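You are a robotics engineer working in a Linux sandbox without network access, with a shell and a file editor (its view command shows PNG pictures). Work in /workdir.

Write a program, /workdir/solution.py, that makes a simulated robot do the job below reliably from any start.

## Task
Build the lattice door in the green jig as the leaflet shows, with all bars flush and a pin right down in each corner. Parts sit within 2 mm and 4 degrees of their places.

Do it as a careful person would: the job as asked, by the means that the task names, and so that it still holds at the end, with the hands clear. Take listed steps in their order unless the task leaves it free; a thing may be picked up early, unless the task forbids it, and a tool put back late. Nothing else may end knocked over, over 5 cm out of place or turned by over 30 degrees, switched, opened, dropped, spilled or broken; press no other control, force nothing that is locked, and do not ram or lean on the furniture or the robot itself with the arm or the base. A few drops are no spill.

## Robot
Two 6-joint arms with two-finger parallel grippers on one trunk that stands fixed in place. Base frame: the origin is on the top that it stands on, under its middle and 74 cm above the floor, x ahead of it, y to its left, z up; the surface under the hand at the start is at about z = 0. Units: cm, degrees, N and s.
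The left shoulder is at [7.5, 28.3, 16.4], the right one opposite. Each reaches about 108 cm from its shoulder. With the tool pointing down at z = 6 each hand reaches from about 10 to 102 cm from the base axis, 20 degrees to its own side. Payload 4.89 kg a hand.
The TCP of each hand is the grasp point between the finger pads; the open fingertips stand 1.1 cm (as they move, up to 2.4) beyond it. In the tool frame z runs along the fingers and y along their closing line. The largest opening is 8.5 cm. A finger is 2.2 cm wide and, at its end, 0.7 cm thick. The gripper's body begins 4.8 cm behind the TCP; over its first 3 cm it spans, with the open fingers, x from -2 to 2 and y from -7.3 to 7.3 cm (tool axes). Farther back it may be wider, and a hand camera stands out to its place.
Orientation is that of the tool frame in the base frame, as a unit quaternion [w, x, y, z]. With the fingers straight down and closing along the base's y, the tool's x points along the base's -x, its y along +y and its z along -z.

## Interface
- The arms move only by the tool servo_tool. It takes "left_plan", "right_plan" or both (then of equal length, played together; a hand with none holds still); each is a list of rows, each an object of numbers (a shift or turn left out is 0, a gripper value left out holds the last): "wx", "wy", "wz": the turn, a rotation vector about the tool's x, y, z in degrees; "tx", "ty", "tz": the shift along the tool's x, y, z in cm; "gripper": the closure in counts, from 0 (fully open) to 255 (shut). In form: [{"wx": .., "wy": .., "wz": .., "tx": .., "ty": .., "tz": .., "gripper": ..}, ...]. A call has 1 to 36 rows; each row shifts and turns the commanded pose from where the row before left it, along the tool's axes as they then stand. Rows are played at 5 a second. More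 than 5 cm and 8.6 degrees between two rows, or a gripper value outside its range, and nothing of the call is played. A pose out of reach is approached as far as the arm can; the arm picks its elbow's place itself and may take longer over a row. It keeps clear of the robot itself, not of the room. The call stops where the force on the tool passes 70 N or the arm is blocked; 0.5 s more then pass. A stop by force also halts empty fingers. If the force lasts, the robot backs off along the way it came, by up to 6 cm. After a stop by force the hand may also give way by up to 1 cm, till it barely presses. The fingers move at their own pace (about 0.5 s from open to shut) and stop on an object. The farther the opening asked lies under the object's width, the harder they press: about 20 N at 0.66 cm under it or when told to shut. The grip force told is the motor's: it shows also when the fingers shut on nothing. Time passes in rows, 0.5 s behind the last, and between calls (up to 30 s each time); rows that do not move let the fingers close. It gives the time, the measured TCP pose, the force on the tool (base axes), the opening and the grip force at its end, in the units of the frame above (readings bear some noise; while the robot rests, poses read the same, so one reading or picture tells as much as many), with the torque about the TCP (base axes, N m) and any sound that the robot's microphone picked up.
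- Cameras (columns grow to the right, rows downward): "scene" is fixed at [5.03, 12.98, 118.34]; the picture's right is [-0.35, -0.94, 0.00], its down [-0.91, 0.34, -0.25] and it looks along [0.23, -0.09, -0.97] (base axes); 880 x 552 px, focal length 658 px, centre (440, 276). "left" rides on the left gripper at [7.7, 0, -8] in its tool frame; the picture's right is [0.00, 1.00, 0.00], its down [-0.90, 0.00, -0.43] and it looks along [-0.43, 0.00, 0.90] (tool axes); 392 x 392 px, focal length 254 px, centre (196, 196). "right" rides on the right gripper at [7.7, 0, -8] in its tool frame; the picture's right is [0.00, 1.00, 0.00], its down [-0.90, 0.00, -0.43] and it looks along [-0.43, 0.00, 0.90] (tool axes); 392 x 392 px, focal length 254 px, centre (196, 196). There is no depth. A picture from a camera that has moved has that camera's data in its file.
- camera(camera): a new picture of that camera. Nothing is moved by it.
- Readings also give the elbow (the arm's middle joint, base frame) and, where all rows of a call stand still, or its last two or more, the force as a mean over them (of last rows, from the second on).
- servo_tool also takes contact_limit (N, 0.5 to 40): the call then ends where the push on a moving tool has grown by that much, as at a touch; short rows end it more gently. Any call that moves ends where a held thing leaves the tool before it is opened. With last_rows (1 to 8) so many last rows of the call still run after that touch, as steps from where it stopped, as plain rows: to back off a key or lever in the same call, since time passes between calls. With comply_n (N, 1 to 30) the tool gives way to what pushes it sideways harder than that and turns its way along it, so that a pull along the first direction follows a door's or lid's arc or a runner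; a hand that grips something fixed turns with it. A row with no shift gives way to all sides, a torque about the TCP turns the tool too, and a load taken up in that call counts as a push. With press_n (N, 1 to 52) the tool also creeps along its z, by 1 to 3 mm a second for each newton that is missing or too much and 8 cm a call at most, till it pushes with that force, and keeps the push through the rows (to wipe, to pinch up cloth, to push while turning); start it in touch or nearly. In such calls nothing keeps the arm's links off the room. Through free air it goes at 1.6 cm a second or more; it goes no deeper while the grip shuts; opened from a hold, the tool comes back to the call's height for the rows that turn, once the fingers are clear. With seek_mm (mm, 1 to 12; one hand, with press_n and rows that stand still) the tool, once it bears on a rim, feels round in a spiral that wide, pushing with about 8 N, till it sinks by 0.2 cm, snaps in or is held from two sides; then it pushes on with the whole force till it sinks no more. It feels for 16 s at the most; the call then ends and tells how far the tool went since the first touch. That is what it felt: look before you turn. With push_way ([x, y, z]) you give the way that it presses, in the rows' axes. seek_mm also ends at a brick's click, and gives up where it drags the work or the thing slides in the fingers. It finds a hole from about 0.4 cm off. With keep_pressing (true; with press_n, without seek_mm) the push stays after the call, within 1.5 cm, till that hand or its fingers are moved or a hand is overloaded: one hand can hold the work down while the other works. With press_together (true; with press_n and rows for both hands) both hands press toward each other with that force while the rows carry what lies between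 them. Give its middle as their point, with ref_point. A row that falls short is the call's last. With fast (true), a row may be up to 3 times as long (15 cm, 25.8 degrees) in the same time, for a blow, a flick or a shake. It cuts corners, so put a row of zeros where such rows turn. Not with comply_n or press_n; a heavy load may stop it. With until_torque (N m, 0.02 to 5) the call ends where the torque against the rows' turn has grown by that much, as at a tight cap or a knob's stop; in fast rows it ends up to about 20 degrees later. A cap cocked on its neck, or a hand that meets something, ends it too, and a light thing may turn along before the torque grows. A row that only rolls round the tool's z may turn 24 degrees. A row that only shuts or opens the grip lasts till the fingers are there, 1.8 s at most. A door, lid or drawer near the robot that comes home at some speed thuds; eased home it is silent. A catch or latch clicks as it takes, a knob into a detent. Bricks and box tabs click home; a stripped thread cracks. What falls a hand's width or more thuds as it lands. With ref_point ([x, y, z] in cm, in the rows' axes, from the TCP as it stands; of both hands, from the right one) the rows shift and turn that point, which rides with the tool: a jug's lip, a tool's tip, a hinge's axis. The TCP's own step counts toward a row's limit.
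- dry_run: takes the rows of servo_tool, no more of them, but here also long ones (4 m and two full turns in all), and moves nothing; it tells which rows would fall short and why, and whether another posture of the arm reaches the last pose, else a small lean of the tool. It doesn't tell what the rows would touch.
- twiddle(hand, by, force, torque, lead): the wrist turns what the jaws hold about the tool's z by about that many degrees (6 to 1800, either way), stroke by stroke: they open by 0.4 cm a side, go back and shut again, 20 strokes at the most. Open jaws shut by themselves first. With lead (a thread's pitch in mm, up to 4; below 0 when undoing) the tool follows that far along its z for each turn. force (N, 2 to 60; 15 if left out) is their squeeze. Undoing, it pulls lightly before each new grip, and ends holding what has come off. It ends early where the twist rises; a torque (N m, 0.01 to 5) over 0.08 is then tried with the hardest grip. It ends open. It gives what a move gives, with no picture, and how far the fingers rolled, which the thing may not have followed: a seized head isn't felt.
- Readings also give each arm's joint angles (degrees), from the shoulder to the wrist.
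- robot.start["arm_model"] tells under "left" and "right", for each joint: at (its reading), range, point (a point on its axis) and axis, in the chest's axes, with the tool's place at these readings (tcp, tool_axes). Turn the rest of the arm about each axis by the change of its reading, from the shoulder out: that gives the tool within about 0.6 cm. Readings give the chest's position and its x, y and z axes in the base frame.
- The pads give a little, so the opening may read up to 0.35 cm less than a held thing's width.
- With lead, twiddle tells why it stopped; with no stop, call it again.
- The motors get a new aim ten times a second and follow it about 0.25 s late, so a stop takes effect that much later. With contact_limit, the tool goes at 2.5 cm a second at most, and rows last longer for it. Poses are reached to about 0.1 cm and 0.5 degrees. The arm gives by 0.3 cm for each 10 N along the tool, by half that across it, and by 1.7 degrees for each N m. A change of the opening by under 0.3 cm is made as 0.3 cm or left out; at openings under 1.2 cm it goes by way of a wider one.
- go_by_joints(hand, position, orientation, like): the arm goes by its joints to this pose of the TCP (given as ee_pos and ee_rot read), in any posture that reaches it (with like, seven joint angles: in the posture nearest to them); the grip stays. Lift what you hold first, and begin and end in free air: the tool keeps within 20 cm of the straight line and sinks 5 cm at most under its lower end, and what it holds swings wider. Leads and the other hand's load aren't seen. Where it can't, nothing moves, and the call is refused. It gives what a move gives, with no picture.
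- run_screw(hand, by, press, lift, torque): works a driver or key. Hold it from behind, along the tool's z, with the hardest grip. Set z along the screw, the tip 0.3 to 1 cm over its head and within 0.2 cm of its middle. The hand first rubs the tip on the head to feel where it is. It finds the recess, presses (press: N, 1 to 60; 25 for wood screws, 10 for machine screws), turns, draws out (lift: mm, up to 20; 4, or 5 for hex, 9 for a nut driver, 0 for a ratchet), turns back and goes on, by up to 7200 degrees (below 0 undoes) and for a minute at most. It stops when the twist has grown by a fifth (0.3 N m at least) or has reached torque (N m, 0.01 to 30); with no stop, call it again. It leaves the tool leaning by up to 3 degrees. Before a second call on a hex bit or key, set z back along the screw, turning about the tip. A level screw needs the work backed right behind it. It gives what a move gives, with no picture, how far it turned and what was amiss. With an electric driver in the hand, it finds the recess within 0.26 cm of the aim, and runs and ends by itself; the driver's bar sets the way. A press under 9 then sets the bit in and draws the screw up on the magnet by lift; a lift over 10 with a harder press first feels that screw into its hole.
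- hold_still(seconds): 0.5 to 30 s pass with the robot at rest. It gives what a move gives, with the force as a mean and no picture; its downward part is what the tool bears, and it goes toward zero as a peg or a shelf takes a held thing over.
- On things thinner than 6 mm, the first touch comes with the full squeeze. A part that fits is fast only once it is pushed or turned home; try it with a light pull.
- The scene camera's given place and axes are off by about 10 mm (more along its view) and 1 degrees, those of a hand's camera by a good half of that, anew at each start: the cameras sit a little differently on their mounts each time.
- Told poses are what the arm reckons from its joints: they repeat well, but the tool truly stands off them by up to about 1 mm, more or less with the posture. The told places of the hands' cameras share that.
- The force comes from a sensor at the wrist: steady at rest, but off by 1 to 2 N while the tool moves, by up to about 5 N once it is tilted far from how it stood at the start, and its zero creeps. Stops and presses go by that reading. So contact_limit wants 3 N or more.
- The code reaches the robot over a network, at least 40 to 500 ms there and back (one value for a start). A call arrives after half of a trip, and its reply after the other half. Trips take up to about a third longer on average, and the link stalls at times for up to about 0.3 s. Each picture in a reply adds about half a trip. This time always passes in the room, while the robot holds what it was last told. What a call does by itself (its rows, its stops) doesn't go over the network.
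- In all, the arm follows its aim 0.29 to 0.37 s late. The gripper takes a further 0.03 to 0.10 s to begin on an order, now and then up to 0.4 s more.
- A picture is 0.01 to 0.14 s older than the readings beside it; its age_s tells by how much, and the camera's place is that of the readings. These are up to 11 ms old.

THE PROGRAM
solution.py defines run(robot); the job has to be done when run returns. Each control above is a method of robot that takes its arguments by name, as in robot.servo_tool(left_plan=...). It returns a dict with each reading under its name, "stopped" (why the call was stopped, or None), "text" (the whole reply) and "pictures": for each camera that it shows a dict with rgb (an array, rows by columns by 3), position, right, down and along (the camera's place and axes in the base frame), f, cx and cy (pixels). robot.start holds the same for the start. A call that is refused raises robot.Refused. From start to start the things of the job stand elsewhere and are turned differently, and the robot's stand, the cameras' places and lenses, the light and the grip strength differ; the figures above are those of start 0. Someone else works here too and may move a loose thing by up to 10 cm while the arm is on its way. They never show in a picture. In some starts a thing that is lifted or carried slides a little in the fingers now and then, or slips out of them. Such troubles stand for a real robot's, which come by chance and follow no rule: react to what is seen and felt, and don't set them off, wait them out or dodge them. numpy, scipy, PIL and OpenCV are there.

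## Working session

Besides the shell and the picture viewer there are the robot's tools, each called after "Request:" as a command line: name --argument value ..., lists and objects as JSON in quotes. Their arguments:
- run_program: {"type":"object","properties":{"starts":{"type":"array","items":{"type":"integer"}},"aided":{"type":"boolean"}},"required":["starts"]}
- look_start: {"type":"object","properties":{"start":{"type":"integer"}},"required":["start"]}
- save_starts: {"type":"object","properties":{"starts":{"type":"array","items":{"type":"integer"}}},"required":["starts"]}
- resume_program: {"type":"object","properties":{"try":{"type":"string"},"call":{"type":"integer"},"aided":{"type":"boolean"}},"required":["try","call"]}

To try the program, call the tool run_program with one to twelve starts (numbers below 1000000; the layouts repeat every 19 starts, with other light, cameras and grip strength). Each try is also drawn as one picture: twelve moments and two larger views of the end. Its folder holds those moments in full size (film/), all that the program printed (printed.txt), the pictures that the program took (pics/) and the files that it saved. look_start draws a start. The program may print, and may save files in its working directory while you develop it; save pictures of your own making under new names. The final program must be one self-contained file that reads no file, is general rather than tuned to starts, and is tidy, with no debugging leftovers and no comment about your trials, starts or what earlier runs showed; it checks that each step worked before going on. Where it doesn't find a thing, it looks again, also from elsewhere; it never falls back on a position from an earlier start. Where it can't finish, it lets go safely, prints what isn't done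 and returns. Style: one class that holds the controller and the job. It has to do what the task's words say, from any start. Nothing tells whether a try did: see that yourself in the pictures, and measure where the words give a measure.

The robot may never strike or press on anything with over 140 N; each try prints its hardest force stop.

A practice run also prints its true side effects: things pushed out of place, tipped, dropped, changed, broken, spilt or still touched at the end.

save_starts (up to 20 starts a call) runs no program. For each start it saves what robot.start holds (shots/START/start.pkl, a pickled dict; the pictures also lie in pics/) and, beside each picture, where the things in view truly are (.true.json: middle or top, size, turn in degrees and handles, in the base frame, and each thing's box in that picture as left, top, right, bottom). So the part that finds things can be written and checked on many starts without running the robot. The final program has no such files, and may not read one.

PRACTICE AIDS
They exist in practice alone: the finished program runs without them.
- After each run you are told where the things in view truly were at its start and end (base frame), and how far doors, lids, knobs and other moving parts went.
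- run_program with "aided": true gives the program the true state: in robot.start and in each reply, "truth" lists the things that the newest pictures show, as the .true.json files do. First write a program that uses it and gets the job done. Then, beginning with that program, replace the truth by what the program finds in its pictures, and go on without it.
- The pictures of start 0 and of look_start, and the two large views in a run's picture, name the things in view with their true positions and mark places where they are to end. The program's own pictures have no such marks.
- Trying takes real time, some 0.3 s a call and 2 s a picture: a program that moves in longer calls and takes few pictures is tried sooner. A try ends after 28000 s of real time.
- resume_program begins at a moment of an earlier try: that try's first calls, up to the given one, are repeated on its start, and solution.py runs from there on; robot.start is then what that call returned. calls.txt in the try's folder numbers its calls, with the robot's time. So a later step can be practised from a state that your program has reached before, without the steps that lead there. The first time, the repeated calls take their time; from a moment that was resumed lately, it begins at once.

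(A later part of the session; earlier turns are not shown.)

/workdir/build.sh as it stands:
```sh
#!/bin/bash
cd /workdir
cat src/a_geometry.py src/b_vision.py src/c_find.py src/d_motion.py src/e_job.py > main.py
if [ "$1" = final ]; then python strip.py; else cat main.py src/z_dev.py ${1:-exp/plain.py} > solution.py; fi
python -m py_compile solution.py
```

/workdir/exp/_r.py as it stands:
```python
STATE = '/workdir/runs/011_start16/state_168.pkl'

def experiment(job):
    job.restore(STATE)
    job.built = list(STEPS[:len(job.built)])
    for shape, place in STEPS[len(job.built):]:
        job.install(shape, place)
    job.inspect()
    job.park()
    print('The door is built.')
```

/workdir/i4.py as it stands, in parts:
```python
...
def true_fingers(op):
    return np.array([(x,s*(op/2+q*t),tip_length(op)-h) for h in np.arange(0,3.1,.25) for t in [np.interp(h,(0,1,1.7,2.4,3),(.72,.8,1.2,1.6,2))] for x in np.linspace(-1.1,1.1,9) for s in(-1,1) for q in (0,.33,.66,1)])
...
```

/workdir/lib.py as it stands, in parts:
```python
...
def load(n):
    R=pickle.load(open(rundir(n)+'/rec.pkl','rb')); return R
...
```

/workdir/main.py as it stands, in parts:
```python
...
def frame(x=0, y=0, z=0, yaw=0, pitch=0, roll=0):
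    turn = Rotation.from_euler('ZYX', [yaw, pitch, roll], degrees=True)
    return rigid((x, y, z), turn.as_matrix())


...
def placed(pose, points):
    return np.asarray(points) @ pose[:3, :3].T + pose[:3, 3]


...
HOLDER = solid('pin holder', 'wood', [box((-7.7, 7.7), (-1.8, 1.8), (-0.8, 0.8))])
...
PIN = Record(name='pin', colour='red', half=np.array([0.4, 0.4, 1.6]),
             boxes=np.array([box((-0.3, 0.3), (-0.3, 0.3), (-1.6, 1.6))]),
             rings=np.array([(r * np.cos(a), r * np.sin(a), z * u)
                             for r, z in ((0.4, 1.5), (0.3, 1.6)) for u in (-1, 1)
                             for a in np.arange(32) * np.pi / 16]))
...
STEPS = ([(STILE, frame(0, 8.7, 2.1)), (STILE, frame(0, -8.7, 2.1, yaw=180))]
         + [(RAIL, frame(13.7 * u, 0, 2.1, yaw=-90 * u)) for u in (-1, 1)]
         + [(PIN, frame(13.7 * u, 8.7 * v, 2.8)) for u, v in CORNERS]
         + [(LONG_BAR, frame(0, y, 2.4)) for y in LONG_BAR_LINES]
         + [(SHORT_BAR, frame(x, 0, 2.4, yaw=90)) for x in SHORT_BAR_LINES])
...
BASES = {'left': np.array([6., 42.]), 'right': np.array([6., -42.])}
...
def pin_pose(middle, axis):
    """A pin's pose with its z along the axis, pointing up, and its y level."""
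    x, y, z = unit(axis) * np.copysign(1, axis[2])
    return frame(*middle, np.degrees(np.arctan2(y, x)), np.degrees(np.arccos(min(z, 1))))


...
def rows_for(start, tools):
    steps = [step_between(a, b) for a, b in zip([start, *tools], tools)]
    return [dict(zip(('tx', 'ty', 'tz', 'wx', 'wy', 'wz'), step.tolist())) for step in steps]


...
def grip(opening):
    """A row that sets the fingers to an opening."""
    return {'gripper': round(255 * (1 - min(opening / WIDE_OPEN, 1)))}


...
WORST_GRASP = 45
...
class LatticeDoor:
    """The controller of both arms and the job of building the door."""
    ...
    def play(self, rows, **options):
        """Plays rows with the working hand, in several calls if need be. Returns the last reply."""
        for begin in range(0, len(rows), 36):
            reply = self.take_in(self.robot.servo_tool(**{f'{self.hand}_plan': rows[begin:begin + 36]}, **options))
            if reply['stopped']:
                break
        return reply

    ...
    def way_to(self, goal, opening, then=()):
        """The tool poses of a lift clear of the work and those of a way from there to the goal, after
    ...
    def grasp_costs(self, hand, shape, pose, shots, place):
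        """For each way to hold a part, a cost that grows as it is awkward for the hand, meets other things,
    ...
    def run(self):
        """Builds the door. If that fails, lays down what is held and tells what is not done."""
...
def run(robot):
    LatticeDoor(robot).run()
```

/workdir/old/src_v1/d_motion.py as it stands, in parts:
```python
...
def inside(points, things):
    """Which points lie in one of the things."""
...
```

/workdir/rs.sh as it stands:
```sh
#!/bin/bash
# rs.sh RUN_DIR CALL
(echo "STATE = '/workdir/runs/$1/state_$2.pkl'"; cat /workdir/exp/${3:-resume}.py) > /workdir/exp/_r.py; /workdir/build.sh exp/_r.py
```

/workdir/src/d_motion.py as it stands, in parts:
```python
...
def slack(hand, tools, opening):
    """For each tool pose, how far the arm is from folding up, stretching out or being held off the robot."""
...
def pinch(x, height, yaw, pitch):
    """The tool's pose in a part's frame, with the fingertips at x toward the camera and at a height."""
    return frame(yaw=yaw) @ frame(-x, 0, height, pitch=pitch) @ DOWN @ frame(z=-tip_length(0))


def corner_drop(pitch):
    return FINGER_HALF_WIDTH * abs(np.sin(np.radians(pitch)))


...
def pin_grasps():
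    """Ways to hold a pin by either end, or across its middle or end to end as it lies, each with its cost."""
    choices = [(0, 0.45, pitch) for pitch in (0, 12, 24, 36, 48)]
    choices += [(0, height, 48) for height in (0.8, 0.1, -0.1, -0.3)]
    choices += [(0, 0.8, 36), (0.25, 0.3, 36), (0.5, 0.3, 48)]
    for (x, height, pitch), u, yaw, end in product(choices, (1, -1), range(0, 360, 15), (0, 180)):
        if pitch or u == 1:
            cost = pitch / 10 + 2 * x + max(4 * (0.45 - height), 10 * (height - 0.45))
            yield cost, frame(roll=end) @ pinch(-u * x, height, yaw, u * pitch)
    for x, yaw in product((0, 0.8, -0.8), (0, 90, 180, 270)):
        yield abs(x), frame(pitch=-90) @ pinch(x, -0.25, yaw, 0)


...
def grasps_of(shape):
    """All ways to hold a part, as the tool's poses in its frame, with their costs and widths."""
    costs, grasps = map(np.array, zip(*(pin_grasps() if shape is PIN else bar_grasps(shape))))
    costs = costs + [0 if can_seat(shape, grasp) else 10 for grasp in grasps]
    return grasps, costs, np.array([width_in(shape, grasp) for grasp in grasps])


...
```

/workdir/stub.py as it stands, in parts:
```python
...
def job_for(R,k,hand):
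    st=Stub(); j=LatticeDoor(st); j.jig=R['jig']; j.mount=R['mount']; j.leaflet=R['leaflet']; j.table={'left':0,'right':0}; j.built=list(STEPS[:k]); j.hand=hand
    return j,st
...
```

Request:
run_program --starts '[35,1004,2,5,9,14]' --aided true

```text
start 35: the program ran to its end; ended at 563 s after 249 calls; force stops 0; side effects: none; picture: runs/026_start35/film.png
truly, at the start (base frame, cm): long frame stile middle [30.2, 22.8, 0.9], turned -3.0 degrees; short frame rail middle [55.1, -31.2, 0.9], turned -75.0 degrees; long frame stile middle [37.0, 28.0, 0.9], turned 0.0 degrees; short frame rail middle [36.5, -22.3, 0.9], turned -2.0 degrees; long lattice bar middle [42.1, 34.1, 0.6], turned 180.0 degrees; long lattice bar middle [37.0, 37.5, 0.6], turned 0.0 degrees; long lattice bar middle [33.5, 50.2, 0.6], turned -51.0 degrees; short lattice bar middle [36.8, -30.7, 0.6], turned 2.0 degrees; short lattice bar middle [41.4, -36.0, 0.6], turned -3.0 degrees; short lattice bar middle [45.1, -51.7, 0.6], turned -91.0 degrees; short lattice bar middle [53.0, 0.3, 0.6], turned 80.0 degrees; corner pin middle [21.3, -24.0, 1.3], turned 100.0 degrees; corner pin middle [24.0, -29.2, 2.0], turned -90.0 degrees; corner pin middle [24.0, -32.8, 2.0], turned -90.0 degrees; leaflet middle [70.6, 5.5, 13.3], turned -92.0 degrees
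truly, at the end (base frame, cm): long frame stile middle [43.7, 0.0, 2.1], turned -90.0 degrees; short frame rail middle [35.0, -13.7, 2.1], turned 180.0 degrees; long frame stile middle [26.3, 0.0, 2.1], turned 90.0 degrees; short frame rail middle [35.0, 13.7, 2.1], turned 0.0 degrees; long lattice bar middle [42.1, 34.1, 0.6], turned 180.0 degrees; long lattice bar middle [37.0, 37.5, 0.6], turned 0.0 degrees; long lattice bar middle [33.5, 50.2, 0.6], turned -51.0 degrees; short lattice bar middle [36.8, -30.7, 0.6], turned 2.0 degrees; short lattice bar middle [41.4, -36.0, 0.6], turned -3.0 degrees; short lattice bar middle [45.1, -51.7, 0.6], turned -91.0 degrees; short lattice bar middle [53.0, 0.3, 0.6], turned 80.0 degrees; corner pin middle [43.7, 13.7, 2.8], turned -34.0 degrees
built 8 ['== done pin at call 248 (real 1663 s, cpu 64 s)', '  #249 r[20]  t=563 p=[51.31, -32.86, 57.7] F=[0.1, 0.0, 0.1] T=[0.0, 0.04, 0.06] w=8.52/0.2  ', 'real 1677.4981534481049 calls 249']

start 1004: the program ran to its end; ended at 680 s after 486 calls; force stops 0; side effects: none; picture: runs/026_start1004/film.png
truly, at the start (base frame, cm): long frame stile middle [30.2, 22.8, 0.9], turned -3.0 degrees; short frame rail middle [55.1, -31.2, 0.9], turned -75.0 degrees; long frame stile middle [37.0, 28.0, 0.9], turned 0.0 degrees; short frame rail middle [36.5, -22.3, 0.9], turned -2.0 degrees; long lattice bar middle [42.1, 34.1, 0.6], turned 180.0 degrees; long lattice bar middle [37.0, 37.5, 0.6], turned 0.0 degrees; long lattice bar middle [33.5, 50.2, 0.6], turned -51.0 degrees; short lattice bar middle [36.8, -30.7, 0.6], turned 2.0 degrees; short lattice bar middle [41.4, -36.0, 0.6], turned -3.0 degrees; short lattice bar middle [45.1, -51.7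, 0.6], turned -91.0 degrees; short lattice bar middle [53.0, 0.3, 0.6], turned 80.0 degrees; corner pin middle [21.3, -24.0, 1.3], turned 100.0 degrees; corner pin middle [24.0, -29.2, 2.0], turned -90.0 degrees; corner pin middle [24.0, -32.8, 2.0], turned -90.0 degrees; leaflet middle [70.6, 5.5, 13.3], turned -92.0 degrees
truly, at the end (base frame, cm): long frame stile middle [43.7, 0.0, 2.1], turned -90.0 degrees; short frame rail middle [35.0, -13.7, 2.1], turned 180.0 degrees; long frame stile middle [26.3, 0.0, 2.1], turned 90.0 degrees; short frame rail middle [35.0, 13.7, 2.1], turned 0.0 degrees; long lattice bar middle [42.1, 34.1, 0.6], turned 180.0 degrees; long lattice bar middle [37.0, 37.5, 0.6], turned 0.0 degrees; long lattice bar middle [33.5, 50.2, 0.6], turned -51.0 degrees; short lattice bar middle [36.8, -30.7, 0.6], turned 2.0 degrees; short lattice bar middle [41.4, -36.0, 0.6], turned -3.0 degrees; short lattice bar middle [45.1, -51.7, 0.6], turned -91.0 degrees; short lattice bar middle [53.0, 0.3, 0.6], turned 80.0 degrees; leaflet middle [70.6, 5.5, 13.3], turned -92.0 degrees
built 7 ['RuntimeError: no pin could be found and seated', '', 'real 2014.9978408813477 calls 486']

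start 2: the program ran to its end; ended at 520 s after 271 calls; force stops 0; side effects: none; picture: runs/026_start2/film.png
truly, at the start (base frame, cm): long frame stile middle [23.3, 21.0, 0.9], turned 11.0 degrees; short frame rail middle [8.8, 1.8, 0.9], turned -93.0 degrees; long frame stile middle [36.0, 29.1, 0.9], turned 0.0 degrees; short frame rail middle [32.8, -21.6, 0.9], turned -2.0 degrees; long lattice bar middle [25.3, 34.6, 0.6], turned 1.0 degrees; long lattice bar middle [27.5, 39.8, 0.6], turned -5.0 degrees; long lattice bar middle [31.5, 49.0, 0.6], turned 169.0 degrees; short lattice bar middle [31.7, -28.3, 0.6], turned 4.0 degrees; short lattice bar middle [45.4, -35.5, 0.6], turned 13.0 degrees; short lattice bar middle [33.7, -48.0, 0.6], turned 69.0 degrees; short lattice bar middle [48.7, -1.8, 0.6], turned -89.0 degrees; corner pin middle [33.7, -37.6, 1.6], turned -23.0 degrees; leaflet middle [63.4, 3.6, 13.3], turned -93.0 degrees
truly, at the end (base frame, cm): long frame stile middle [38.7, 0.0, 2.1], turned -90.0 degrees; short frame rail middle [30.0, 13.7, 2.1], turned 0.0 degrees; long frame stile middle [21.3, 0.0, 2.1], turned 90.0 degrees; short frame rail middle [30.0, -13.7, 2.1], turned 180.0 degrees; long lattice bar middle [25.3, 34.6, 0.6], turned 1.0 degrees; long lattice bar middle [27.5, 39.8, 0.6], turned -5.0 degrees; long lattice bar middle [31.5, 49.0, 0.6], turned 169.0 degrees; short lattice bar middle [31.7, -28.3, 0.6], turned 4.0 degrees; short lattice bar middle [45.4, -35.5, 0.6], turned 13.0 degrees; short lattice bar middle [33.7, -48.0, 0.6], turned 69.0 degrees; short lattice bar middle [48.7, -1.8, 0.6], turned -89.0 degrees; corner pin middle [38.7, 13.7, 2.8], turned -48.0 degrees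; corner pin middle [21.3, 13.7, 2.8], turned 29.0 degrees
built 8 ['  #270 dry every row is in reach', '  #271 r[2]  t=520 p=[51.0, -33.01, 58.04] F=[-0.6, -0.2, 0.3] T=[0.02, -0.1, 0.01] w=8.52/0.0  ', 'real 1741.1929087638855 calls 271']

start 5: the program ran to its end; ended at 495 s after 258 calls; force stops 0; side effects: none; picture: runs/026_start5/film.png
truly, at the start (base frame, cm): long frame stile middle [28.4, 9.1, 0.9], turned 6.0 degrees; short frame rail middle [45.2, -37.2, 0.9], turned 180.0 degrees; long frame stile middle [40.7, 35.1, 0.9], turned -178.0 degrees; short frame rail middle [41.5, -42.6, 0.9], turned -4.0 degrees; long lattice bar middle [38.6, 16.5, 0.6], turned -3.0 degrees; long lattice bar middle [37.0, 21.6, 0.6], turned -4.0 degrees; long lattice bar middle [28.7, 26.3, 0.6], turned 1.0 degrees; short lattice bar middle [36.5, -48.3, 0.6], turned 4.0 degrees; short lattice bar middle [39.0, -52.5, 0.6], turned 0.0 degrees; short lattice bar middle [36.5, -64.1, 0.6], turned -56.0 degrees; short lattice bar middle [50.5, -14.3, 0.6], turned -94.0 degrees; leaflet middle [68.5, -10.8, 13.3], turned -83.0 degrees
truly, at the end (base frame, cm): long frame stile middle [43.7, -15.0, 2.1], turned -90.0 degrees; short frame rail middle [35.0, -28.7, 2.1], turned 180.0 degrees; long frame stile middle [26.3, -15.0, 2.1], turned 90.0 degrees; short frame rail middle [35.0, -1.3, 2.1], turned 0.0 degrees; long lattice bar middle [38.6, 16.5, 0.6], turned -3.0 degrees; long lattice bar middle [37.0, 21.6, 0.6], turned -4.0 degrees; long lattice bar middle [28.7, 26.3, 0.6], turned 1.0 degrees; short lattice bar middle [36.5, -48.3, 0.6], turned 4.0 degrees; short lattice bar middle [39.0, -52.5, 0.6], turned 0.0 degrees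; short lattice bar middle [36.5, -64.1, 0.6], turned -56.0 degrees; short lattice bar middle [50.5, -14.3, 0.6], turned -94.0 degrees
built 8 ['== done pin at call 257 (real 1557 s, cpu 60 s)', '  #258 r[17]  t=495 p=[50.83, -32.97, 57.82] F=[-0.3, -0.7, 0.1] T=[0.09, -0.03, -0.01] w=8.51/0.0  ', 'real 1571.963972568512 calls 258']

start 9: the program ran to its end; ended at 509 s after 277 calls; force stops 0; side effects: none; picture: runs/026_start9/film.png
truly, at the start (base frame, cm): long frame stile middle [36.1, 56.6, 0.9], turned 16.0 degrees; short frame rail middle [31.4, -17.3, 0.9], turned 5.0 degrees; long frame stile middle [34.2, 27.4, 0.9], turned -12.0 degrees; short frame rail middle [31.4, -24.0, 0.9], turned -3.0 degrees; long lattice bar middle [33.2, 38.1, 0.6], turned -13.0 degrees; long lattice bar middle [32.9, 44.2, 0.6], turned 180.0 degrees; long lattice bar middle [32.9, 47.7, 0.6], turned 0.0 degrees; short lattice bar middle [34.1, -29.1, 0.6], turned -3.0 degrees; short lattice bar middle [36.1, -36.2, 0.6], turned -2.0 degrees; short lattice bar middle [39.0, -47.8, 0.6], turned 101.0 degrees; short lattice bar middle [45.5, -1.9, 0.6], turned 98.0 degrees; corner pin middle [19.0, -20.6, 2.0], turned -90.0 degrees; corner pin middle [19.0, -24.2, 2.0], turned -90.0 degrees; corner pin middle [19.0, -27.8, 2.0], turned -90.0 degrees; corner pin middle [23.7, -35.6, 1.6], turned 77.0 degrees; leaflet middle [63.4, 14.9, 13.3], turned -88.0 degrees
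truly, at the end (base frame, cm): long frame stile middle [21.3, 5.0, 2.1], turned 90.0 degrees; short frame rail middle [30.0, 18.7, 2.1], turned 0.0 degrees; long frame stile middle [38.7, 5.0, 2.1], turned -90.0 degrees; short frame rail middle [30.0, -8.7, 2.1], turned 180.0 degrees; long lattice bar middle [33.2, 38.1, 0.6], turned -13.0 degrees; long lattice bar middle [32.9, 44.2, 0.6], turned 180.0 degrees; long lattice bar middle [32.9, 47.7, 0.6], turned 0.0 degrees; short lattice bar middle [34.1, -29.1, 0.6], turned -3.0 degrees; short lattice bar middle [36.1, -36.2, 0.6], turned -2.0 degrees; short lattice bar middle [39.0, -47.8, 0.6], turned 101.0 degrees; short lattice bar middle [45.5, -1.9, 0.6], turned 98.0 degrees; corner pin middle [38.7, 18.7, 2.8], turned -57.0 degrees; corner pin middle [21.4, -8.6, 2.8], turned 78.0 degrees
built 8 ['  #276 dry every row is in reach', '  #277 r[21]  t=508 p=[51.0, -32.82, 57.96] F=[-0.7, 0.1, -0.4] T=[-0.03, -0.09, -0.01] w=8.53/0.0  ', 'real 1578.375006198883 calls 277']

start 14: the program ran to its end; ended at 597 s after 280 calls; force stops 0; side effects: none; picture: runs/026_start14/film.png
truly, at the start (base frame, cm): long frame stile middle [35.3, 37.0, 0.9], turned -179.0 degrees; short frame rail middle [16.9, -7.9, 0.9], turned 79.0 degrees; long frame stile middle [46.5, 11.0, 0.9], turned 4.0 degrees; short frame rail middle [38.5, -39.7, 0.9], turned 148.0 degrees; long lattice bar middle [32.6, 18.9, 0.6], turned -1.0 degrees; long lattice bar middle [30.1, 22.3, 0.6], turned 1.0 degrees; long lattice bar middle [43.3, 27.0, 0.6], turned -4.0 degrees; short lattice bar middle [45.1, -50.2, 0.6], turned -11.0 degrees; short lattice bar middle [34.7, -62.5, 0.6], turned -91.0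 degrees; short lattice bar middle [41.8, -64.2, 0.6], turned -71.0 degrees; short lattice bar middle [52.2, -15.3, 0.6], turned -76.0 degrees; corner pin middle [17.6, -27.4, 1.6], turned 19.0 degrees; corner pin middle [24.0, -44.2, 2.0], turned -90.0 degrees; corner pin middle [24.0, -47.8, 2.0], turned -90.0 degrees; corner pin middle [17.3, -43.3, 1.6], turned -168.0 degrees; leaflet middle [69.2, -15.9, 13.3], turned -92.0 degrees
truly, at the end (base frame, cm): long frame stile middle [43.7, -15.0, 2.1], turned -90.0 degrees; short frame rail middle [35.0, -28.7, 2.1], turned 180.0 degrees; long frame stile middle [26.3, -15.0, 2.1], turned 90.0 degrees; short frame rail middle [35.0, -1.3, 2.1], turned 0.0 degrees; long lattice bar middle [32.6, 18.9, 0.6], turned -1.0 degrees; long lattice bar middle [30.1, 22.3, 0.6], turned 1.0 degrees; long lattice bar middle [43.3, 27.0, 0.6], turned -4.0 degrees; short lattice bar middle [45.1, -50.2, 0.6], turned -11.0 degrees; short lattice bar middle [34.7, -62.5, 0.6], turned -91.0 degrees; short lattice bar middle [41.8, -64.2, 0.6], turned -71.0 degrees; short lattice bar middle [52.2, -15.3, 0.6], turned -76.0 degrees; corner pin middle [26.3, -28.7, 2.8], turned -5.0 degrees; corner pin middle [26.3, -1.3, 2.8], turned 2.0 degrees; corner pin middle [43.7, -1.3, 2.8], turned -15.0 degrees
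built 8 ['== done pin at call 279 (real 1846 s, cpu 72 s)', '  #280 r[17]  t=597 p=[51.09, -32.86, 57.68] F=[-0.8, -0.6, 0.0] T=[0.07, -0.12, 0.01] w=8.51/0.1  ', 'real 1854.7946343421936 calls 280']
```

```bash
cd /workdir && for k in 1004 35 2 5 9 14; do echo "#### $k"; grep -n "DROPPED\|seen \|grasp\|costs\|== done\|late look\|holders" runs/026_start$k/log.txt | grep -v "at grasp" | sed 's/  */ /g' | cut -c1-105 | awk -v k=$k 'k==1004 || /DROPPED|done|no grasp/' | tail -n 95; done
```

```text
#### 1004
62: holders [array([ 23.941, -31.103, 0.801, 0.002, 0.002, -90.33 ])]
71: seen [ 54.92 -34.2 1.599 -0. 0.002 6.314] 0.33
79: seen [ 21.276 -24.102 1.206 -0.198 44.796 0.479] 0.9
80: costs {'right': 8.8, 'left': 10.6}
82: grasp 8.811038231722652 [ 2.191 0.587 -1.893 67.545 8.892 -151.708]
86: late look 0.950587336415494
96:DROPPED at [ 25.68 -27.122 0.801]
104: seen [ 16.167 -39.922 1.6 -0.002 0.005 44.655] 0.87
105: costs {'right': 9.9, 'left': 9.4}
107: grasp 9.875506157738348 [-1.428 -0.824 -2.225 -9.422 35.163 28.998]
111: late look 0.9940734454603106
123:DROPPED at [ 22.149 -29.891 0.801]
153: seen [37.053 27.984 0.9 0. -0. -0.005] 0.76
154: costs {'left': 0.9, 'right': 1.0}
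155: grasp 0.9273251018727361 [ 0. 0. -1.68 0. 0. 0. ]
158: late look 0.7809976456864248
172:== done stile at call 133 (real 708 s, cpu 27 s)
176: seen [30.286 22.841 0.9 0. -0. -2.862] 0.78
177: costs {'left': 0.4, 'right': 1.6}
178: grasp 0.44759149478979354 [ 0. 0. -1.68 0. 0. 0. ]
181: late look 0.829887406767479
197:== done stile at call 147 (real 810 s, cpu 33 s)
203: seen [ 55.039 -31.263 0.9 -0. -0.001 -74.887] 0.96
204: costs {'right': 1.6, 'left': 1.2}
205: grasp 1.5635793820948884 [ 0. 0. -1.68 0. 0. 0. ]
208: late look 0.6828199901213549
222:== done rail at call 161 (real 934 s, cpu 42 s)
226: seen [ 36.504 -22.352 0.9 -0. -0.001 -2.033] 0.93
227: costs {'right': 0.4, 'left': 0.8}
228: grasp 0.4410547216710702 [ 0. 0. -1.68 0. 0. 0. ]
231: late look 0.8858711889220608
245:== done rail at call 174 (real 1019 s, cpu 47 s)
254: seen [ 17.804 -30.437 0.389 -97.433 45.567 97.442] 0.98
255: costs {'right': 27.3, 'left': 21.1}
262: no grasp [48.635 50.399 50.842 52.074]
272: seen [ 17.878 -30.399 0.389 39.094 83.704 -39.095] 0.96
273: costs {'left': 21.2}
304: no grasp [49.318 50.436 51.36 52.233]
312: seen [ 27.901 -27.732 0.398 -119.817 14.736 119.831] 0.97
313: costs {'right': 10.1, 'left': 10.3}
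314: grasp 10.135996468342723 [ 2.269 -0. 1.893 -164.438 -0. 73.213]
317: late look 0.8674957612562422
331:== done pin at call 242 (real 1304 s, cpu 69 s)
339: seen [ 23.935 -32.885 1.999 -0.001 0.001 64.531] 0.88
340: costs {'right': 1.8, 'left': 0.1}
342: grasp 1.8070863052461772 [-0.35 -0.35 -2.778 -4.712 11.376 44.832]
346: late look 0.9549846164647887
361:== done pin at call 263 (real 1385 s, cpu 72 s)
369: seen [ 23.946 -29.233 1.995 -0.004 0.002 132.89 ] 0.9
370: costs {'right': 1.5, 'left': 0.1}
372: grasp 1.4939942390546714 [ 0.35 -0.35 -2.778 -14.125 5.851 134.393]
376: late look 0.8538093314514899
391:== done pin at call 284 (real 1492 s, cpu 75 s)
446: seen [ 17.796 -30.438 0.39 -97.328 45.681 97.337] 0.94
447: costs {'right': 26.9, 'left': 21.7}
454: no grasp [48.015 50.236 50.713 51.44 ]
464: seen [ 17.884 -30.395 0.391 38.647 83.851 -38.647] 0.96
465: costs {'left': 21.1}
496: no grasp [45.262 49.173 50.293 51.359]
557: seen [ 17.802 -30.444 0.39 -97.434 45.565 97.445] 0.96
558: costs {'right': 27.3, 'left': 21.6}
565: no grasp [48.693 50.293 50.763 51.984]
575: seen [ 17.888 -30.374 0.391 -97.632 45.36 97.632] 0.98
576: costs {'left': 21.3}
607: no grasp [49.246 50.362 51.312 52.177]
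#### 35
100:DROPPED at [ 22.673 -23.711 0.801]
149:== done stile at call 115 (real 713 s, cpu 26 s)
172:== done stile at call 128 (real 821 s, cpu 33 s)
197:== done rail at call 142 (real 941 s, cpu 41 s)
220:== done rail at call 155 (real 1072 s, cpu 49 s)
253:== done pin at call 178 (real 1234 s, cpu 52 s)
297:== done pin at call 207 (real 1393 s, cpu 56 s)
327:== done pin at call 228 (real 1527 s, cpu 60 s)
356:== done pin at call 248 (real 1663 s, cpu 64 s)
#### 2
178:== done stile at call 131 (real 860 s, cpu 46 s)
214:== done stile at call 153 (real 999 s, cpu 65 s)
241:== done rail at call 168 (real 1186 s, cpu 76 s)
269:== done rail at call 186 (real 1314 s, cpu 81 s)
296:== done pin at call 203 (real 1398 s, cpu 85 s)
324:== done pin at call 222 (real 1500 s, cpu 88 s)
355:== done pin at call 244 (real 1618 s, cpu 91 s)
385:== done pin at call 265 (real 1725 s, cpu 94 s)
#### 5
90:DROPPED at [ 25.701 -40.333 0.8 ]
121:DROPPED at [ 26.07 -41.673 0.8 ]
176:== done stile at call 137 (real 759 s, cpu 27 s)
199:== done stile at call 150 (real 867 s, cpu 35 s)
224:== done rail at call 164 (real 966 s, cpu 42 s)
247:== done rail at call 177 (real 1071 s, cpu 48 s)
273:== done pin at call 193 (real 1223 s, cpu 52 s)
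304:== done pin at call 215 (real 1316 s, cpu 54 s)
334:== done pin at call 236 (real 1415 s, cpu 57 s)
364:== done pin at call 257 (real 1557 s, cpu 60 s)
#### 9
89:DROPPED at [ 21.386 -20.814 0.8 ]
114:DROPPED at [ 20.932 -21.167 0.8 ]
140:DROPPED at [ 16.514 -28.466 0.8 ]
191:== done stile at call 147 (real 722 s, cpu 32 s)
214:== done stile at call 160 (real 822 s, cpu 39 s)
239:== done rail at call 174 (real 938 s, cpu 50 s)
262:== done rail at call 187 (real 1043 s, cpu 56 s)
308:== done pin at call 217 (real 1254 s, cpu 62 s)
332:== done pin at call 232 (real 1330 s, cpu 65 s)
362:== done pin at call 253 (real 1438 s, cpu 68 s)
392:== done pin at call 274 (real 1561 s, cpu 72 s)
#### 14
107:DROPPED at [ 25.95 -53.305 0.799]
163:== done stile at call 129 (real 766 s, cpu 26 s)
197:== done stile at call 148 (real 912 s, cpu 39 s)
224:== done rail at call 164 (real 1021 s, cpu 48 s)
250:== done rail at call 179 (real 1242 s, cpu 55 s)
292:== done pin at call 205 (real 1417 s, cpu 59 s)
322:== done pin at call 226 (real 1568 s, cpu 63 s)
368:== done pin at call 258 (real 1747 s, cpu 68 s)
398:== done pin at call 279 (real 1846 s, cpu 72 s)
```

```bash
cd /workdir && sed -n 247,305p runs/026_start1004/log.txt | cut -c1-330 | awk 'NR<18 || NR>24 && NR%4==0'; sed -n 96,125p runs/026_start1004/log.txt | cut -c1-200
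```

```text
  #175 dry every row is in reach
  #176 r[14]  t=330 p=[18.43, -28.85, 11.34] F=[-0.4, 1.1, 0.6] T=[-0.17, -0.09, 0.01] w=8.51/0.1  
  #177 shot 52
    leads [(1.0, 25.8, -28.6, 0), (1.0, 18.2, -31.4, 0), (1.0, 24.8, -32.9, 0)]
  #178 dry every row is in reach
  #179 r[17]  t=335 p=[18.2, -26.63, 13.57] F=[-1.1, 0.2, 0.5] T=[-0.03, -0.17, 0.02] w=8.51/0.0  
  #180 shot 53
    seen [ 17.804 -30.437   0.389 -97.433  45.567  97.442] 0.98
    costs {'right': 27.3, 'left': 21.1}
  #181 dry right hand would fall short: row 32, 33 (row 32: the arm would meet the robot's body; short by 1.3 cm and 0.0 degrees; no clear posture reaches the last pose from here; it does with the tool turned by [-12.0, -10.0, 0.0] degrees about the base axes)
  #182 dry right hand would fall short: row 32, 33 (row 32: the arm would meet the robot's body; short by 1.3 cm and 0.0 degrees; no clear posture reaches the last pose from here; it does with the tool turned by [-12.0, -10.0, 0.0] degrees about the base axes)
  #183 dry right hand would fall short: row 18 (row 18: the arm would meet the robot's body; short by 1.3 cm and 0.0 degrees; no clear posture reaches the last pose from here; it does with the tool turned by [-12.0, -10.0, 0.0] degrees about the base axes)
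  #184 dry right hand would fall short: row 8, 9 (row 8: the arm would meet the robot's body; short by 1.3 cm and 0.0 degrees; no clear posture reaches the last pose from here; it does with the tool turned by [-7.0, 9.0, -10.0] degrees about the base axes)
  #185 dry right hand would fall short: row 10, 11 (row 10: the arm would meet the robot's body; short by 1.3 cm and 0.0 degrees; no clear posture reaches the last pose from here; it does with the tool turned by [-7.0, 9.0, -10.0] degrees about the base axes)
  #186 dry right hand would fall short: row 10, 11 (row 10: the arm would meet the robot's body; short by 1.3 cm and 0.0 degrees; no clear posture reaches the last pose from here; it does with the tool turned by [-7.0, 9.0, -10.0] degrees about the base axes)
    no grasp [48.635 50.399 50.842 52.074]
  #187 dry every row is in reach
  #195 dry left hand would fall short: row 4, 5, 6, 7, 8, 9, 10, 11, 12, 13, 14, 15 (row 4: the arm would meet the other arm; short by 0.7 cm and 4.0 degrees; another posture of the arm reaches the last pose)
  #199 dry left hand would fall short: row 15, 16 (row 15: joint 3 at its end (1 is at the shoulder); short by 3.0 cm and 7.0 degrees; another posture of the arm reaches the last pose)
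  #203 dry left hand would fall short: row 22 (row 22: the arm would meet the other arm; short by 3.6 cm and 0.0 degrees; no clear posture reaches the last pose from here; it does with the tool turned by [-10.0, 12.0, 0.0] degrees about the base axes)
  #207 dry left hand would fall short: row 3, 4, 5 (row 3: the arm would meet the other arm; short by 1.3 cm and 1.0 degrees; no clear posture reaches the last pose from here; it does with the tool turned by [-10.0, 12.0, 0.0] degrees about the base axes)
  #211 dry left hand would fall short: row 22, 23, 24 (row 22: the arm would meet the other arm; short by 2.0 cm and 6.0 degrees; no clear posture reaches the last pose from here; it does with the tool turned by [1.0, 15.0, 0.0] degrees about the base axes)
  #215 dry left hand would fall short: row 12 (row 12: the arm would meet the other arm; short by 3.0 cm and 1.0 degrees; no clear posture reaches the last pose from here; it does with the tool turned by [1.0, 15.0, 0.0] degrees about the base axes)
  #219 dry left hand would fall short: row 7, 8, 9, 10, 11, 12, 13 (row 7: the arm would meet the other arm; short by 0.6 cm and 4.0 degrees; no clear posture reaches the last pose from here; it does with the tool turned by [-19.0, 23.0, 0.0] degrees about the base axes)
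  #223 dry left hand would fall short: row 22, 23, 24 (row 22: the arm would meet the other arm; short by 2.4 cm and 7.0 degrees; no clear posture reaches the last pose from here; it does with the tool turned by [1.0, 15.0, 0.0] degrees about the base axes)
DROPPED at [ 25.68  -27.122   0.801]
  #79 dry every row is in reach
  #80 r[21]  t=130 p=[20.9, -41.93, 10.35] F=[2.0, 0.8, -0.5] T=[-0.09, 0.31, 0.08] w=8.47/0.1  
  #81 shot 28
    leads [(1.0, 24.8, -31.3, 0), (1.0, 15.9, -39.9, 0)]
  #82 dry every row is in reach
  #83 r[19]  t=136 p=[22.58, -35.79, 17.58] F=[-0.3, 0.4, -0.1] T=[-0.04, -0.06, -0.01] w=8.51/0.0  
  #84 shot 29
    seen [ 16.167 -39.922   1.6    -0.002   0.005  44.655] 0.87
    costs {'right': 9.9, 'left': 9.4}
  #85 dry every row is in reach
    grasp 9.875506157738348 [-1.428 -0.824 -2.225 -9.422 35.163 28.998]
  #86 dry every row is in reach
  #87 r[23]  t=143 p=[20.2, -38.87, 7.31] F=[0.8, 1.6, 0.6] T=[-0.17, 0.05, 0.07] w=1.52/0.1  
  #88 shot 30
    late look 0.9940734454603106
  #89 r[14] {'contact_limit': 6} t=147 p=[17.77, -39.5, 3.81] F=[1.1, 1.6, 1.0] T=[-0.17, 0.04, 0.08] w=1.52/0.0  
    at grasp [-0.026  0.028 -0.003 -0.213 -0.073  0.229]
  #90 r[1]  t=148 p=[17.76, -39.49, 3.81] F=[0.89, 1.37, 1.01] T=[-0.13, 0.01, 0.07] w=0.8/40.5  
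  #91 dry right hand would fall short: row 1, 2, 3 (row 1: the arm would meet the robot's body; short by 1.3 cm and 0.0 degrees; another posture of the arm reaches the last pose)
  #92 dry right hand would fall short: row 1 (row 1: the arm would meet the robot's body; short by 1.5 cm and 0.0 degrees; another posture of the arm reaches the last pose)
  #93 dry every row is in reach
  #94 dry every row is in reach
  #95 r[10]  t=152 p=[22.91, -27.93, 9.49] F=[-0.8, 0.9, 1.5] T=[0.02, -0.19, 0.08] w=0.8/40.8  
  #96 r[2]  t=153 p=[23.01, -28.07, 6.51] F=[-1.1, 1.2, 1.7] T=[0.01, -0.23, 0.15] w=0.8/41.2  
  #97 r[4]  t=154 p=[23.02, -28.07, 6.52] F=[-1.07, 1.42, 1.99] T=[0.0, -0.25, 0.16] w=3.04/0.1  
  #98 r[2]  t=156 p=[23.01, -28.05, 10.56] F=[-1.3, 1.2, 1.5] T=[-0.01, -0.23, 0.13] w=3.04/0.0  
DROPPED at [ 22.149 -29.891   0.801]
  #99 dry every row is in reach
  #100 r[17]  t=160 p=[22.56, -27.56, 24.43] F=[-0.2, 0.7, -0.9] T=[-0.07, -0.04, -0.03] w=8.51/0.0  
```

View /workdir/runs/026_start1004/film.png

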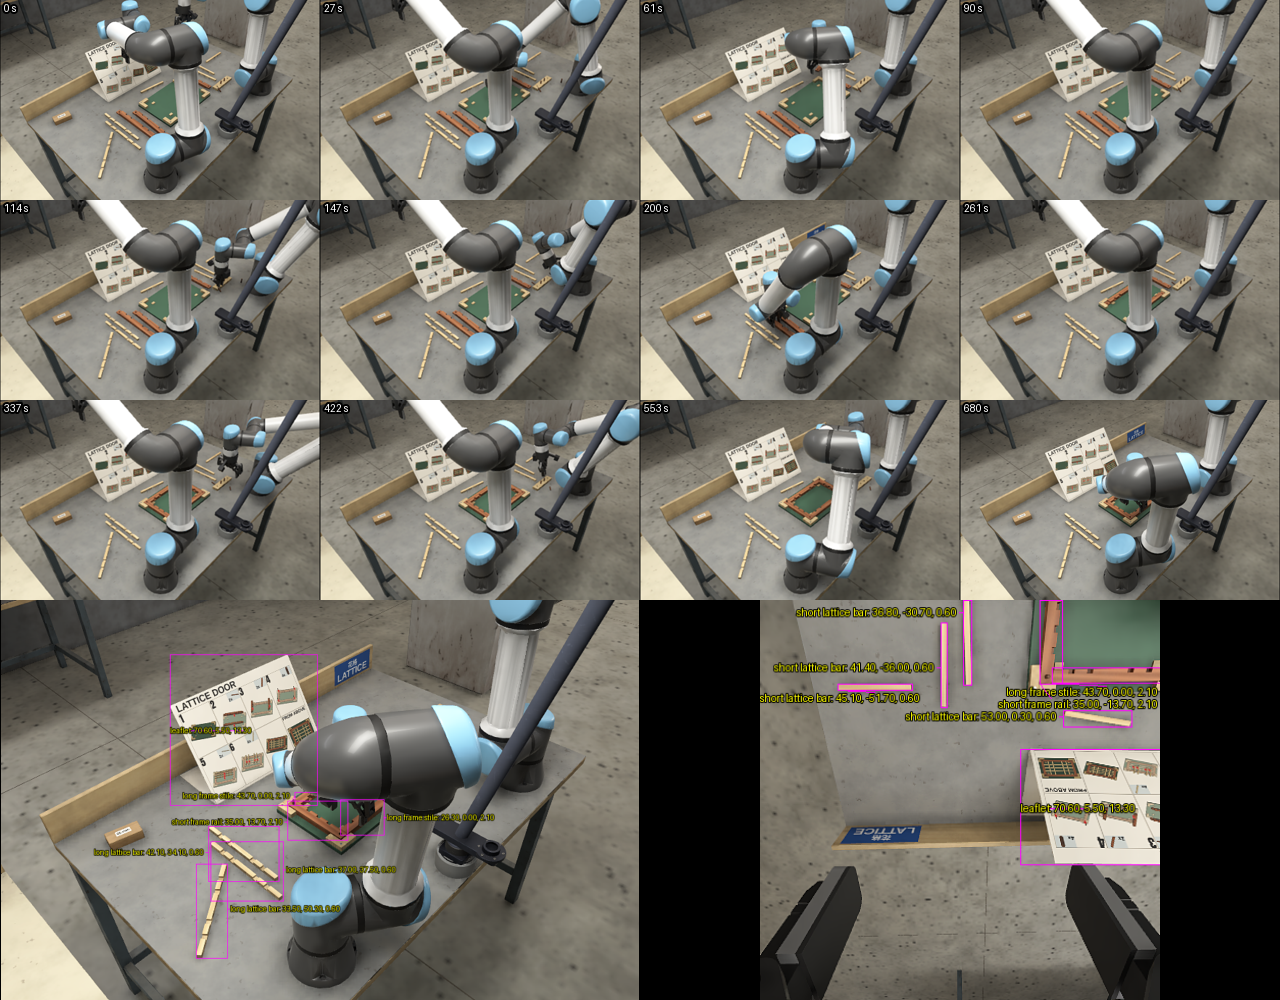

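```bash
cd /workdir && cat > i6.py <<'EOF'
exec(open('i4.py').read().split("def case")[0])
def case(k):
    rng=np.random.default_rng(k); H=frame((24,19)[k%2],(-31,-21,-46,-31,-26)[k%5],0.8,90)
    while True:
        r=rng.uniform(9,24); b=np.radians(rng.uniform(-40,90))
        pose=pin_pose((6+r*np.cos(b),-42+r*np.sin(b),0.4),(np.cos(a:=rng.uniform(0,6.3)),np.sin(a),1e-4))
        pts=placed(pose,[(q*np.cos(a),q*np.sin(a),z) for q in(0,.39) for a in np.arange(8)*np.pi/4 for z in np.linspace(-1.6,1.6,17)])
        if not inside(pts,[(HOLDER,H)]).any() and norm(pose[:2,3]-H[:2,3])<14: break
    if k==0: pose=pin_pose((17.8,-30.44,.4),(-.64,.77,1e-4)); r=16.5
    j,st=job_for(R,4,'right'); j.note=lambda *a:None; j.holders=[(HOLDER,H)]
    G,_,W=grasps_of(PIN); out=[]
    for h in BASES:
        c=j.grasp_costs(h,PIN,pose,[sh,sh],STEPS[4][1]); o=np.argsort(c)[:30]
        ok=[i for i in o if c[i]<WORST_GRASP and slack(h,(pose@G[i])[None],W[i]+.7)[0]>-0.2 and not inside(placed(pose@G[i],true_fingers(W[i]+.7)),[(HOLDER,H)]).any()]
        out.append((round(float(c[o[0]]),1),round(float(c[ok[0]]),1) if ok else None))
    return r,out
if __name__=='__main__':
    res=Pool(2).map(case,range(160)); print(res[0])
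    for lo in range(9,24,3):
        x=[o for r,o in res if lo<=r<lo+3]; print(lo,len(x),'right ok',sum(o[1][1] is not None for o in x),'either',sum(o[0][1] is not None or o[1][1] is not None for o in x))
EOF
./build.sh; python i6.py; python - <<'EOF'
p='/workdir/src/d_motion.py'; s=open(p).read()
a='''    for x, yaw in product((0, 0.8, -0.8), (0, 90, 180, 270)):
        yield abs(x), frame(pitch=-90) @ pinch(x, -0.25, yaw, 0)
'''
b='''    choices = [(0, 0)] + [(0.8 * u, pitch * u) for pitch in (0, 16, 28, 42) for u in (1, -1)]
    for (x, pitch), yaw in product(choices, (0, 90, 180, 270)):
        yield abs(x) + abs(pitch) / 6, frame(pitch=-90) @ pinch(x, corner_drop(pitch) - 0.27, yaw, pitch)
'''
assert a in s; open(p,'w').write(s.replace(a,b))
EOF
./build.sh; python i6.py
```

```text
(16.5, [(21.2, None), (26.3, None)])
9 20 right ok 2 either 2
12 37 right ok 31 either 35
15 32 right ok 19 either 29
18 34 right ok 27 either 29
21 37 right ok 34 either 34
(16.5, [(17.3, 17.3), (15.7, 15.7)])
9 20 right ok 6 either 6
12 37 right ok 36 either 36
15 32 right ok 28 either 31
18 34 right ok 33 either 33
21 37 right ok 37 either 37
```

```bash
cd /workdir && ls runs/026_start1004/state_*; ./rs.sh 026_start1004 284
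```

```text
runs/026_start1004/state_133.pkl
runs/026_start1004/state_147.pkl
runs/026_start1004/state_161.pkl
runs/026_start1004/state_174.pkl
runs/026_start1004/state_242.pkl
runs/026_start1004/state_263.pkl
runs/026_start1004/state_284.pkl
runs/026_start1004/state_55.pkl
```

Request:
resume_program --try "026_start1004" --call 284 --aided true

```text
start 1004: the program ran to its end; ended at 856 s after 187 calls; force stops 0; side effects: none; picture: runs/027_start1004/film.png
truly, at the start (base frame, cm): long frame stile middle [30.2, 22.8, 0.9], turned -3.0 degrees; short frame rail middle [55.1, -31.2, 0.9], turned -75.0 degrees; long frame stile middle [37.0, 28.0, 0.9], turned 0.0 degrees; short frame rail middle [36.5, -22.3, 0.9], turned -2.0 degrees; long lattice bar middle [42.1, 34.1, 0.6], turned 180.0 degrees; long lattice bar middle [37.0, 37.5, 0.6], turned 0.0 degrees; long lattice bar middle [33.5, 50.2, 0.6], turned -51.0 degrees; short lattice bar middle [36.8, -30.7, 0.6], turned 2.0 degrees; short lattice bar middle [41.4, -36.0, 0.6], turned -3.0 degrees; short lattice bar middle [45.1, -51.7, 0.6], turned -91.0 degrees; short lattice bar middle [53.0, 0.3, 0.6], turned 80.0 degrees; corner pin middle [21.3, -24.0, 1.3], turned 100.0 degrees; corner pin middle [24.0, -29.2, 2.0], turned -90.0 degrees; corner pin middle [24.0, -32.8, 2.0], turned -90.0 degrees; leaflet middle [70.6, 5.5, 13.3], turned -92.0 degrees
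truly, at the end (base frame, cm): long frame stile middle [43.7, 0.0, 2.1], turned -90.0 degrees; short frame rail middle [35.0, -13.7, 2.1], turned 180.0 degrees; long frame stile middle [26.3, 0.0, 2.1], turned 90.0 degrees; short frame rail middle [35.0, 13.7, 2.1], turned 0.0 degrees; long lattice bar middle [38.8, 0.0, 2.4], turned 90.0 degrees; long lattice bar middle [35.0, 0.0, 2.4], turned -90.0 degrees; long lattice bar middle [31.2, 0.0, 2.4], turned -90.0 degrees; short lattice bar middle [35.0, 4.4, 2.4], turned 0.0 degrees; short lattice bar middle [35.0, 8.4, 2.4], turned 0.0 degrees; short lattice bar middle [35.0, -8.5, 2.4], turned 0.0 degrees; short lattice bar middle [35.0, -4.5, 2.4], turned 180.0 degrees; corner pin middle [43.7, -13.7, 2.8], turned 103.0 degrees; corner pin middle [26.3, -13.7, 2.8], turned -45.0 degrees
built 15 ['  #187 r[15]  t=856 p=[50.94, -33.31, 57.76] F=[-0.5, 0.1, 0.5] T=[-0.03, -0.12, -0.03] w=8.51/0.1  ', 'The door is built.', 'real 2109.201197385788 calls 187']
```

```bash
cd /workdir && awk '/seen /{f=1} f' runs/027_start1004/log.txt | awk '{print} /== done/{exit}' | sed 's/ T=\[[^]]*\]//; s/  */ /g' | cut -c1-190; grep "in place" runs/027_start1004/log.txt | awk '{print $3,$NF}' | tr '\n' ' '
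```

```text
 seen [ 17.823 -30.44 0.389 -97.508 45.486 97.517] 0.94
 costs {'right': 16.3, 'left': 17.3}
 #53 dry every row is in reach
 grasp 16.313252871663774 [ 2.348 -0.317 -0. -80.305 -48.252 48.252]
 #54 dry every row is in reach
 #55 r[17] t=540 p=[19.93, -28.66, 7.3] F=[0.0, 1.5, 1.7] w=3.91/0.1 
 #56 shot 20
 late look 0.991334268281646
 #57 r[13] {'contact_limit': 6} t=545 p=[18.13, -30.28, 2.74] F=[-0.2, 1.2, 0.9] w=3.91/0.1 
 at grasp [ 0.001 -0.076 -0.048 0.343 -0.044 -0.057]
 #58 r[1] t=546 p=[18.13, -30.28, 2.74] F=[-0.28, 1.02, 1.34] w=3.19/41.0 
 #59 dry every row is in reach
 #60 dry every row is in reach
 #61 r[12] t=549 p=[35.19, 0.21, 8.22] F=[-1.4, 0.5, 1.7] w=3.19/41.1 
 #62 r[24] {'contact_limit': 4} t=554 p=[35.2, 0.22, 4.07] F=[-1.3, 1.1, 1.9] w=3.19/41.3 STOPPED stopped in row 20 (right hand): the force on the tool changed by as much as was asked; the 
 #63 r[2] t=555 p=[35.14, 0.18, 5.23] F=[-1.2, 1.4, 1.6] w=3.88/0.1 
 #64 r[6] t=557 p=[34.51, -0.82, 11.81] F=[-0.5, 0.4, 0.8] w=8.51/0.0 
 #65 shot 21
 leads [(1.0, 35.2, -1.2, 0)]
 #66 r[12] t=561 p=[35.24, -1.12, 9.76] F=[-0.7, 0.2, 0.5] w=8.51/0.1 
 #67 shot 22
 seen [ 34.887 -0.347 1.598 -110.465 29.487 110.472] 0.9
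 costs {'right': 7.7, 'left': 7.2}
 grasp 7.69319103960186 [ 2.269 0. -1.893 73.213 0. -164.438]
 #68 r[6] t=565 p=[30.63, 2.1, 7.27] F=[-2.2, -0.3, 0.9] w=1.52/0.0 
 #69 shot 23
 late look 0.8581552615906629
 #70 r[13] {'contact_limit': 6} t=569 p=[33.24, 0.61, 3.87] F=[-1.8, -0.6, 1.3] w=1.52/0.1 
 at grasp [ 0.028 0.011 0.013 -0.09 -0.058 0.01 ]
 #71 r[1] t=570 p=[33.24, 0.61, 3.88] F=[-2.02, -0.71, 1.55] w=0.8/41.0 
 #72 r[14] t=574 p=[27.9, 12.07, 9.11] F=[3.0, 0.2, -1.2] w=0.8/41.3 
 #73 shot 24
 #74 r[11] {'contact_limit': 7} t=578 p=[27.91, 11.99, 5.45] F=[4.0, -0.7, 2.7] w=0.8/41.2 
 down [-0.05 0.026 0.745 0.237 0.01 0.054] 0.7738434467497788
 #75 r[4] t=579 p=[27.88, 11.98, 7.97] F=[3.1, -0.3, -1.4] w=1.52/0.0 
 #76 r[1] t=581 p=[27.88, 11.98, 7.96] F=[3.08, -0.24, -1.37] w=0.0/29.0 
 #77 r[6] {'contact_limit': 10} t=583 p=[26.99, 12.9, 7.07] F=[2.8, 0.2, -1.1] w=0.0/29.8 
 #78 r[5] {'press_n': 10} t=584 p=[27.07, 12.93, 6.77] F=[2.81, 0.01, 7.69] w=0.0/31.1 
 top -0.03784660157345954
== done pin at call 362 (real 559 s, cpu 11 s)
stile 0.87 stile 0.87 rail 0.85 rail 0.81 pin 1.0 pin 1.0 pin 0.92 pin 1.0 long 0.9 long 0.77 long 0.96 short 0.88 short 0.86 short 0.87 short 0.88 
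```

```bash
cd /workdir && cat > exp/drops.py <<'EOF'

def experiment(job):
    rng = np.random.default_rng(int(job.robot.start['pictures']['left']['rgb'].sum()))
    todo = set(rng.choice(15, 4, replace=False).tolist())
    travel = job.travel
    def faulty(goal, opening=None):
        if job.load is None or len(job.built) not in todo:
            return travel(goal, opening)
        todo.discard(len(job.built))
        found = job.way_to(goal, job.opening[job.hand])
        if found is None: return False
        tools = found[0] + found[1]
        job.play(rows_for(job.here, tools[:1 + int(rng.uniform() ** 1.5 * len(tools))]))
        print('DROPPED', job.load.shape.name, (job.here @ job.load.held)[:3, 3])
        job.play([grip(job.opening[job.hand] + 1.2), {}, {}, {}, grip(0)])
        return False
    job.travel = faulty
    LatticeDoor.run(job)
EOF
./build.sh exp/drops.py
```

```text
(no output)
```

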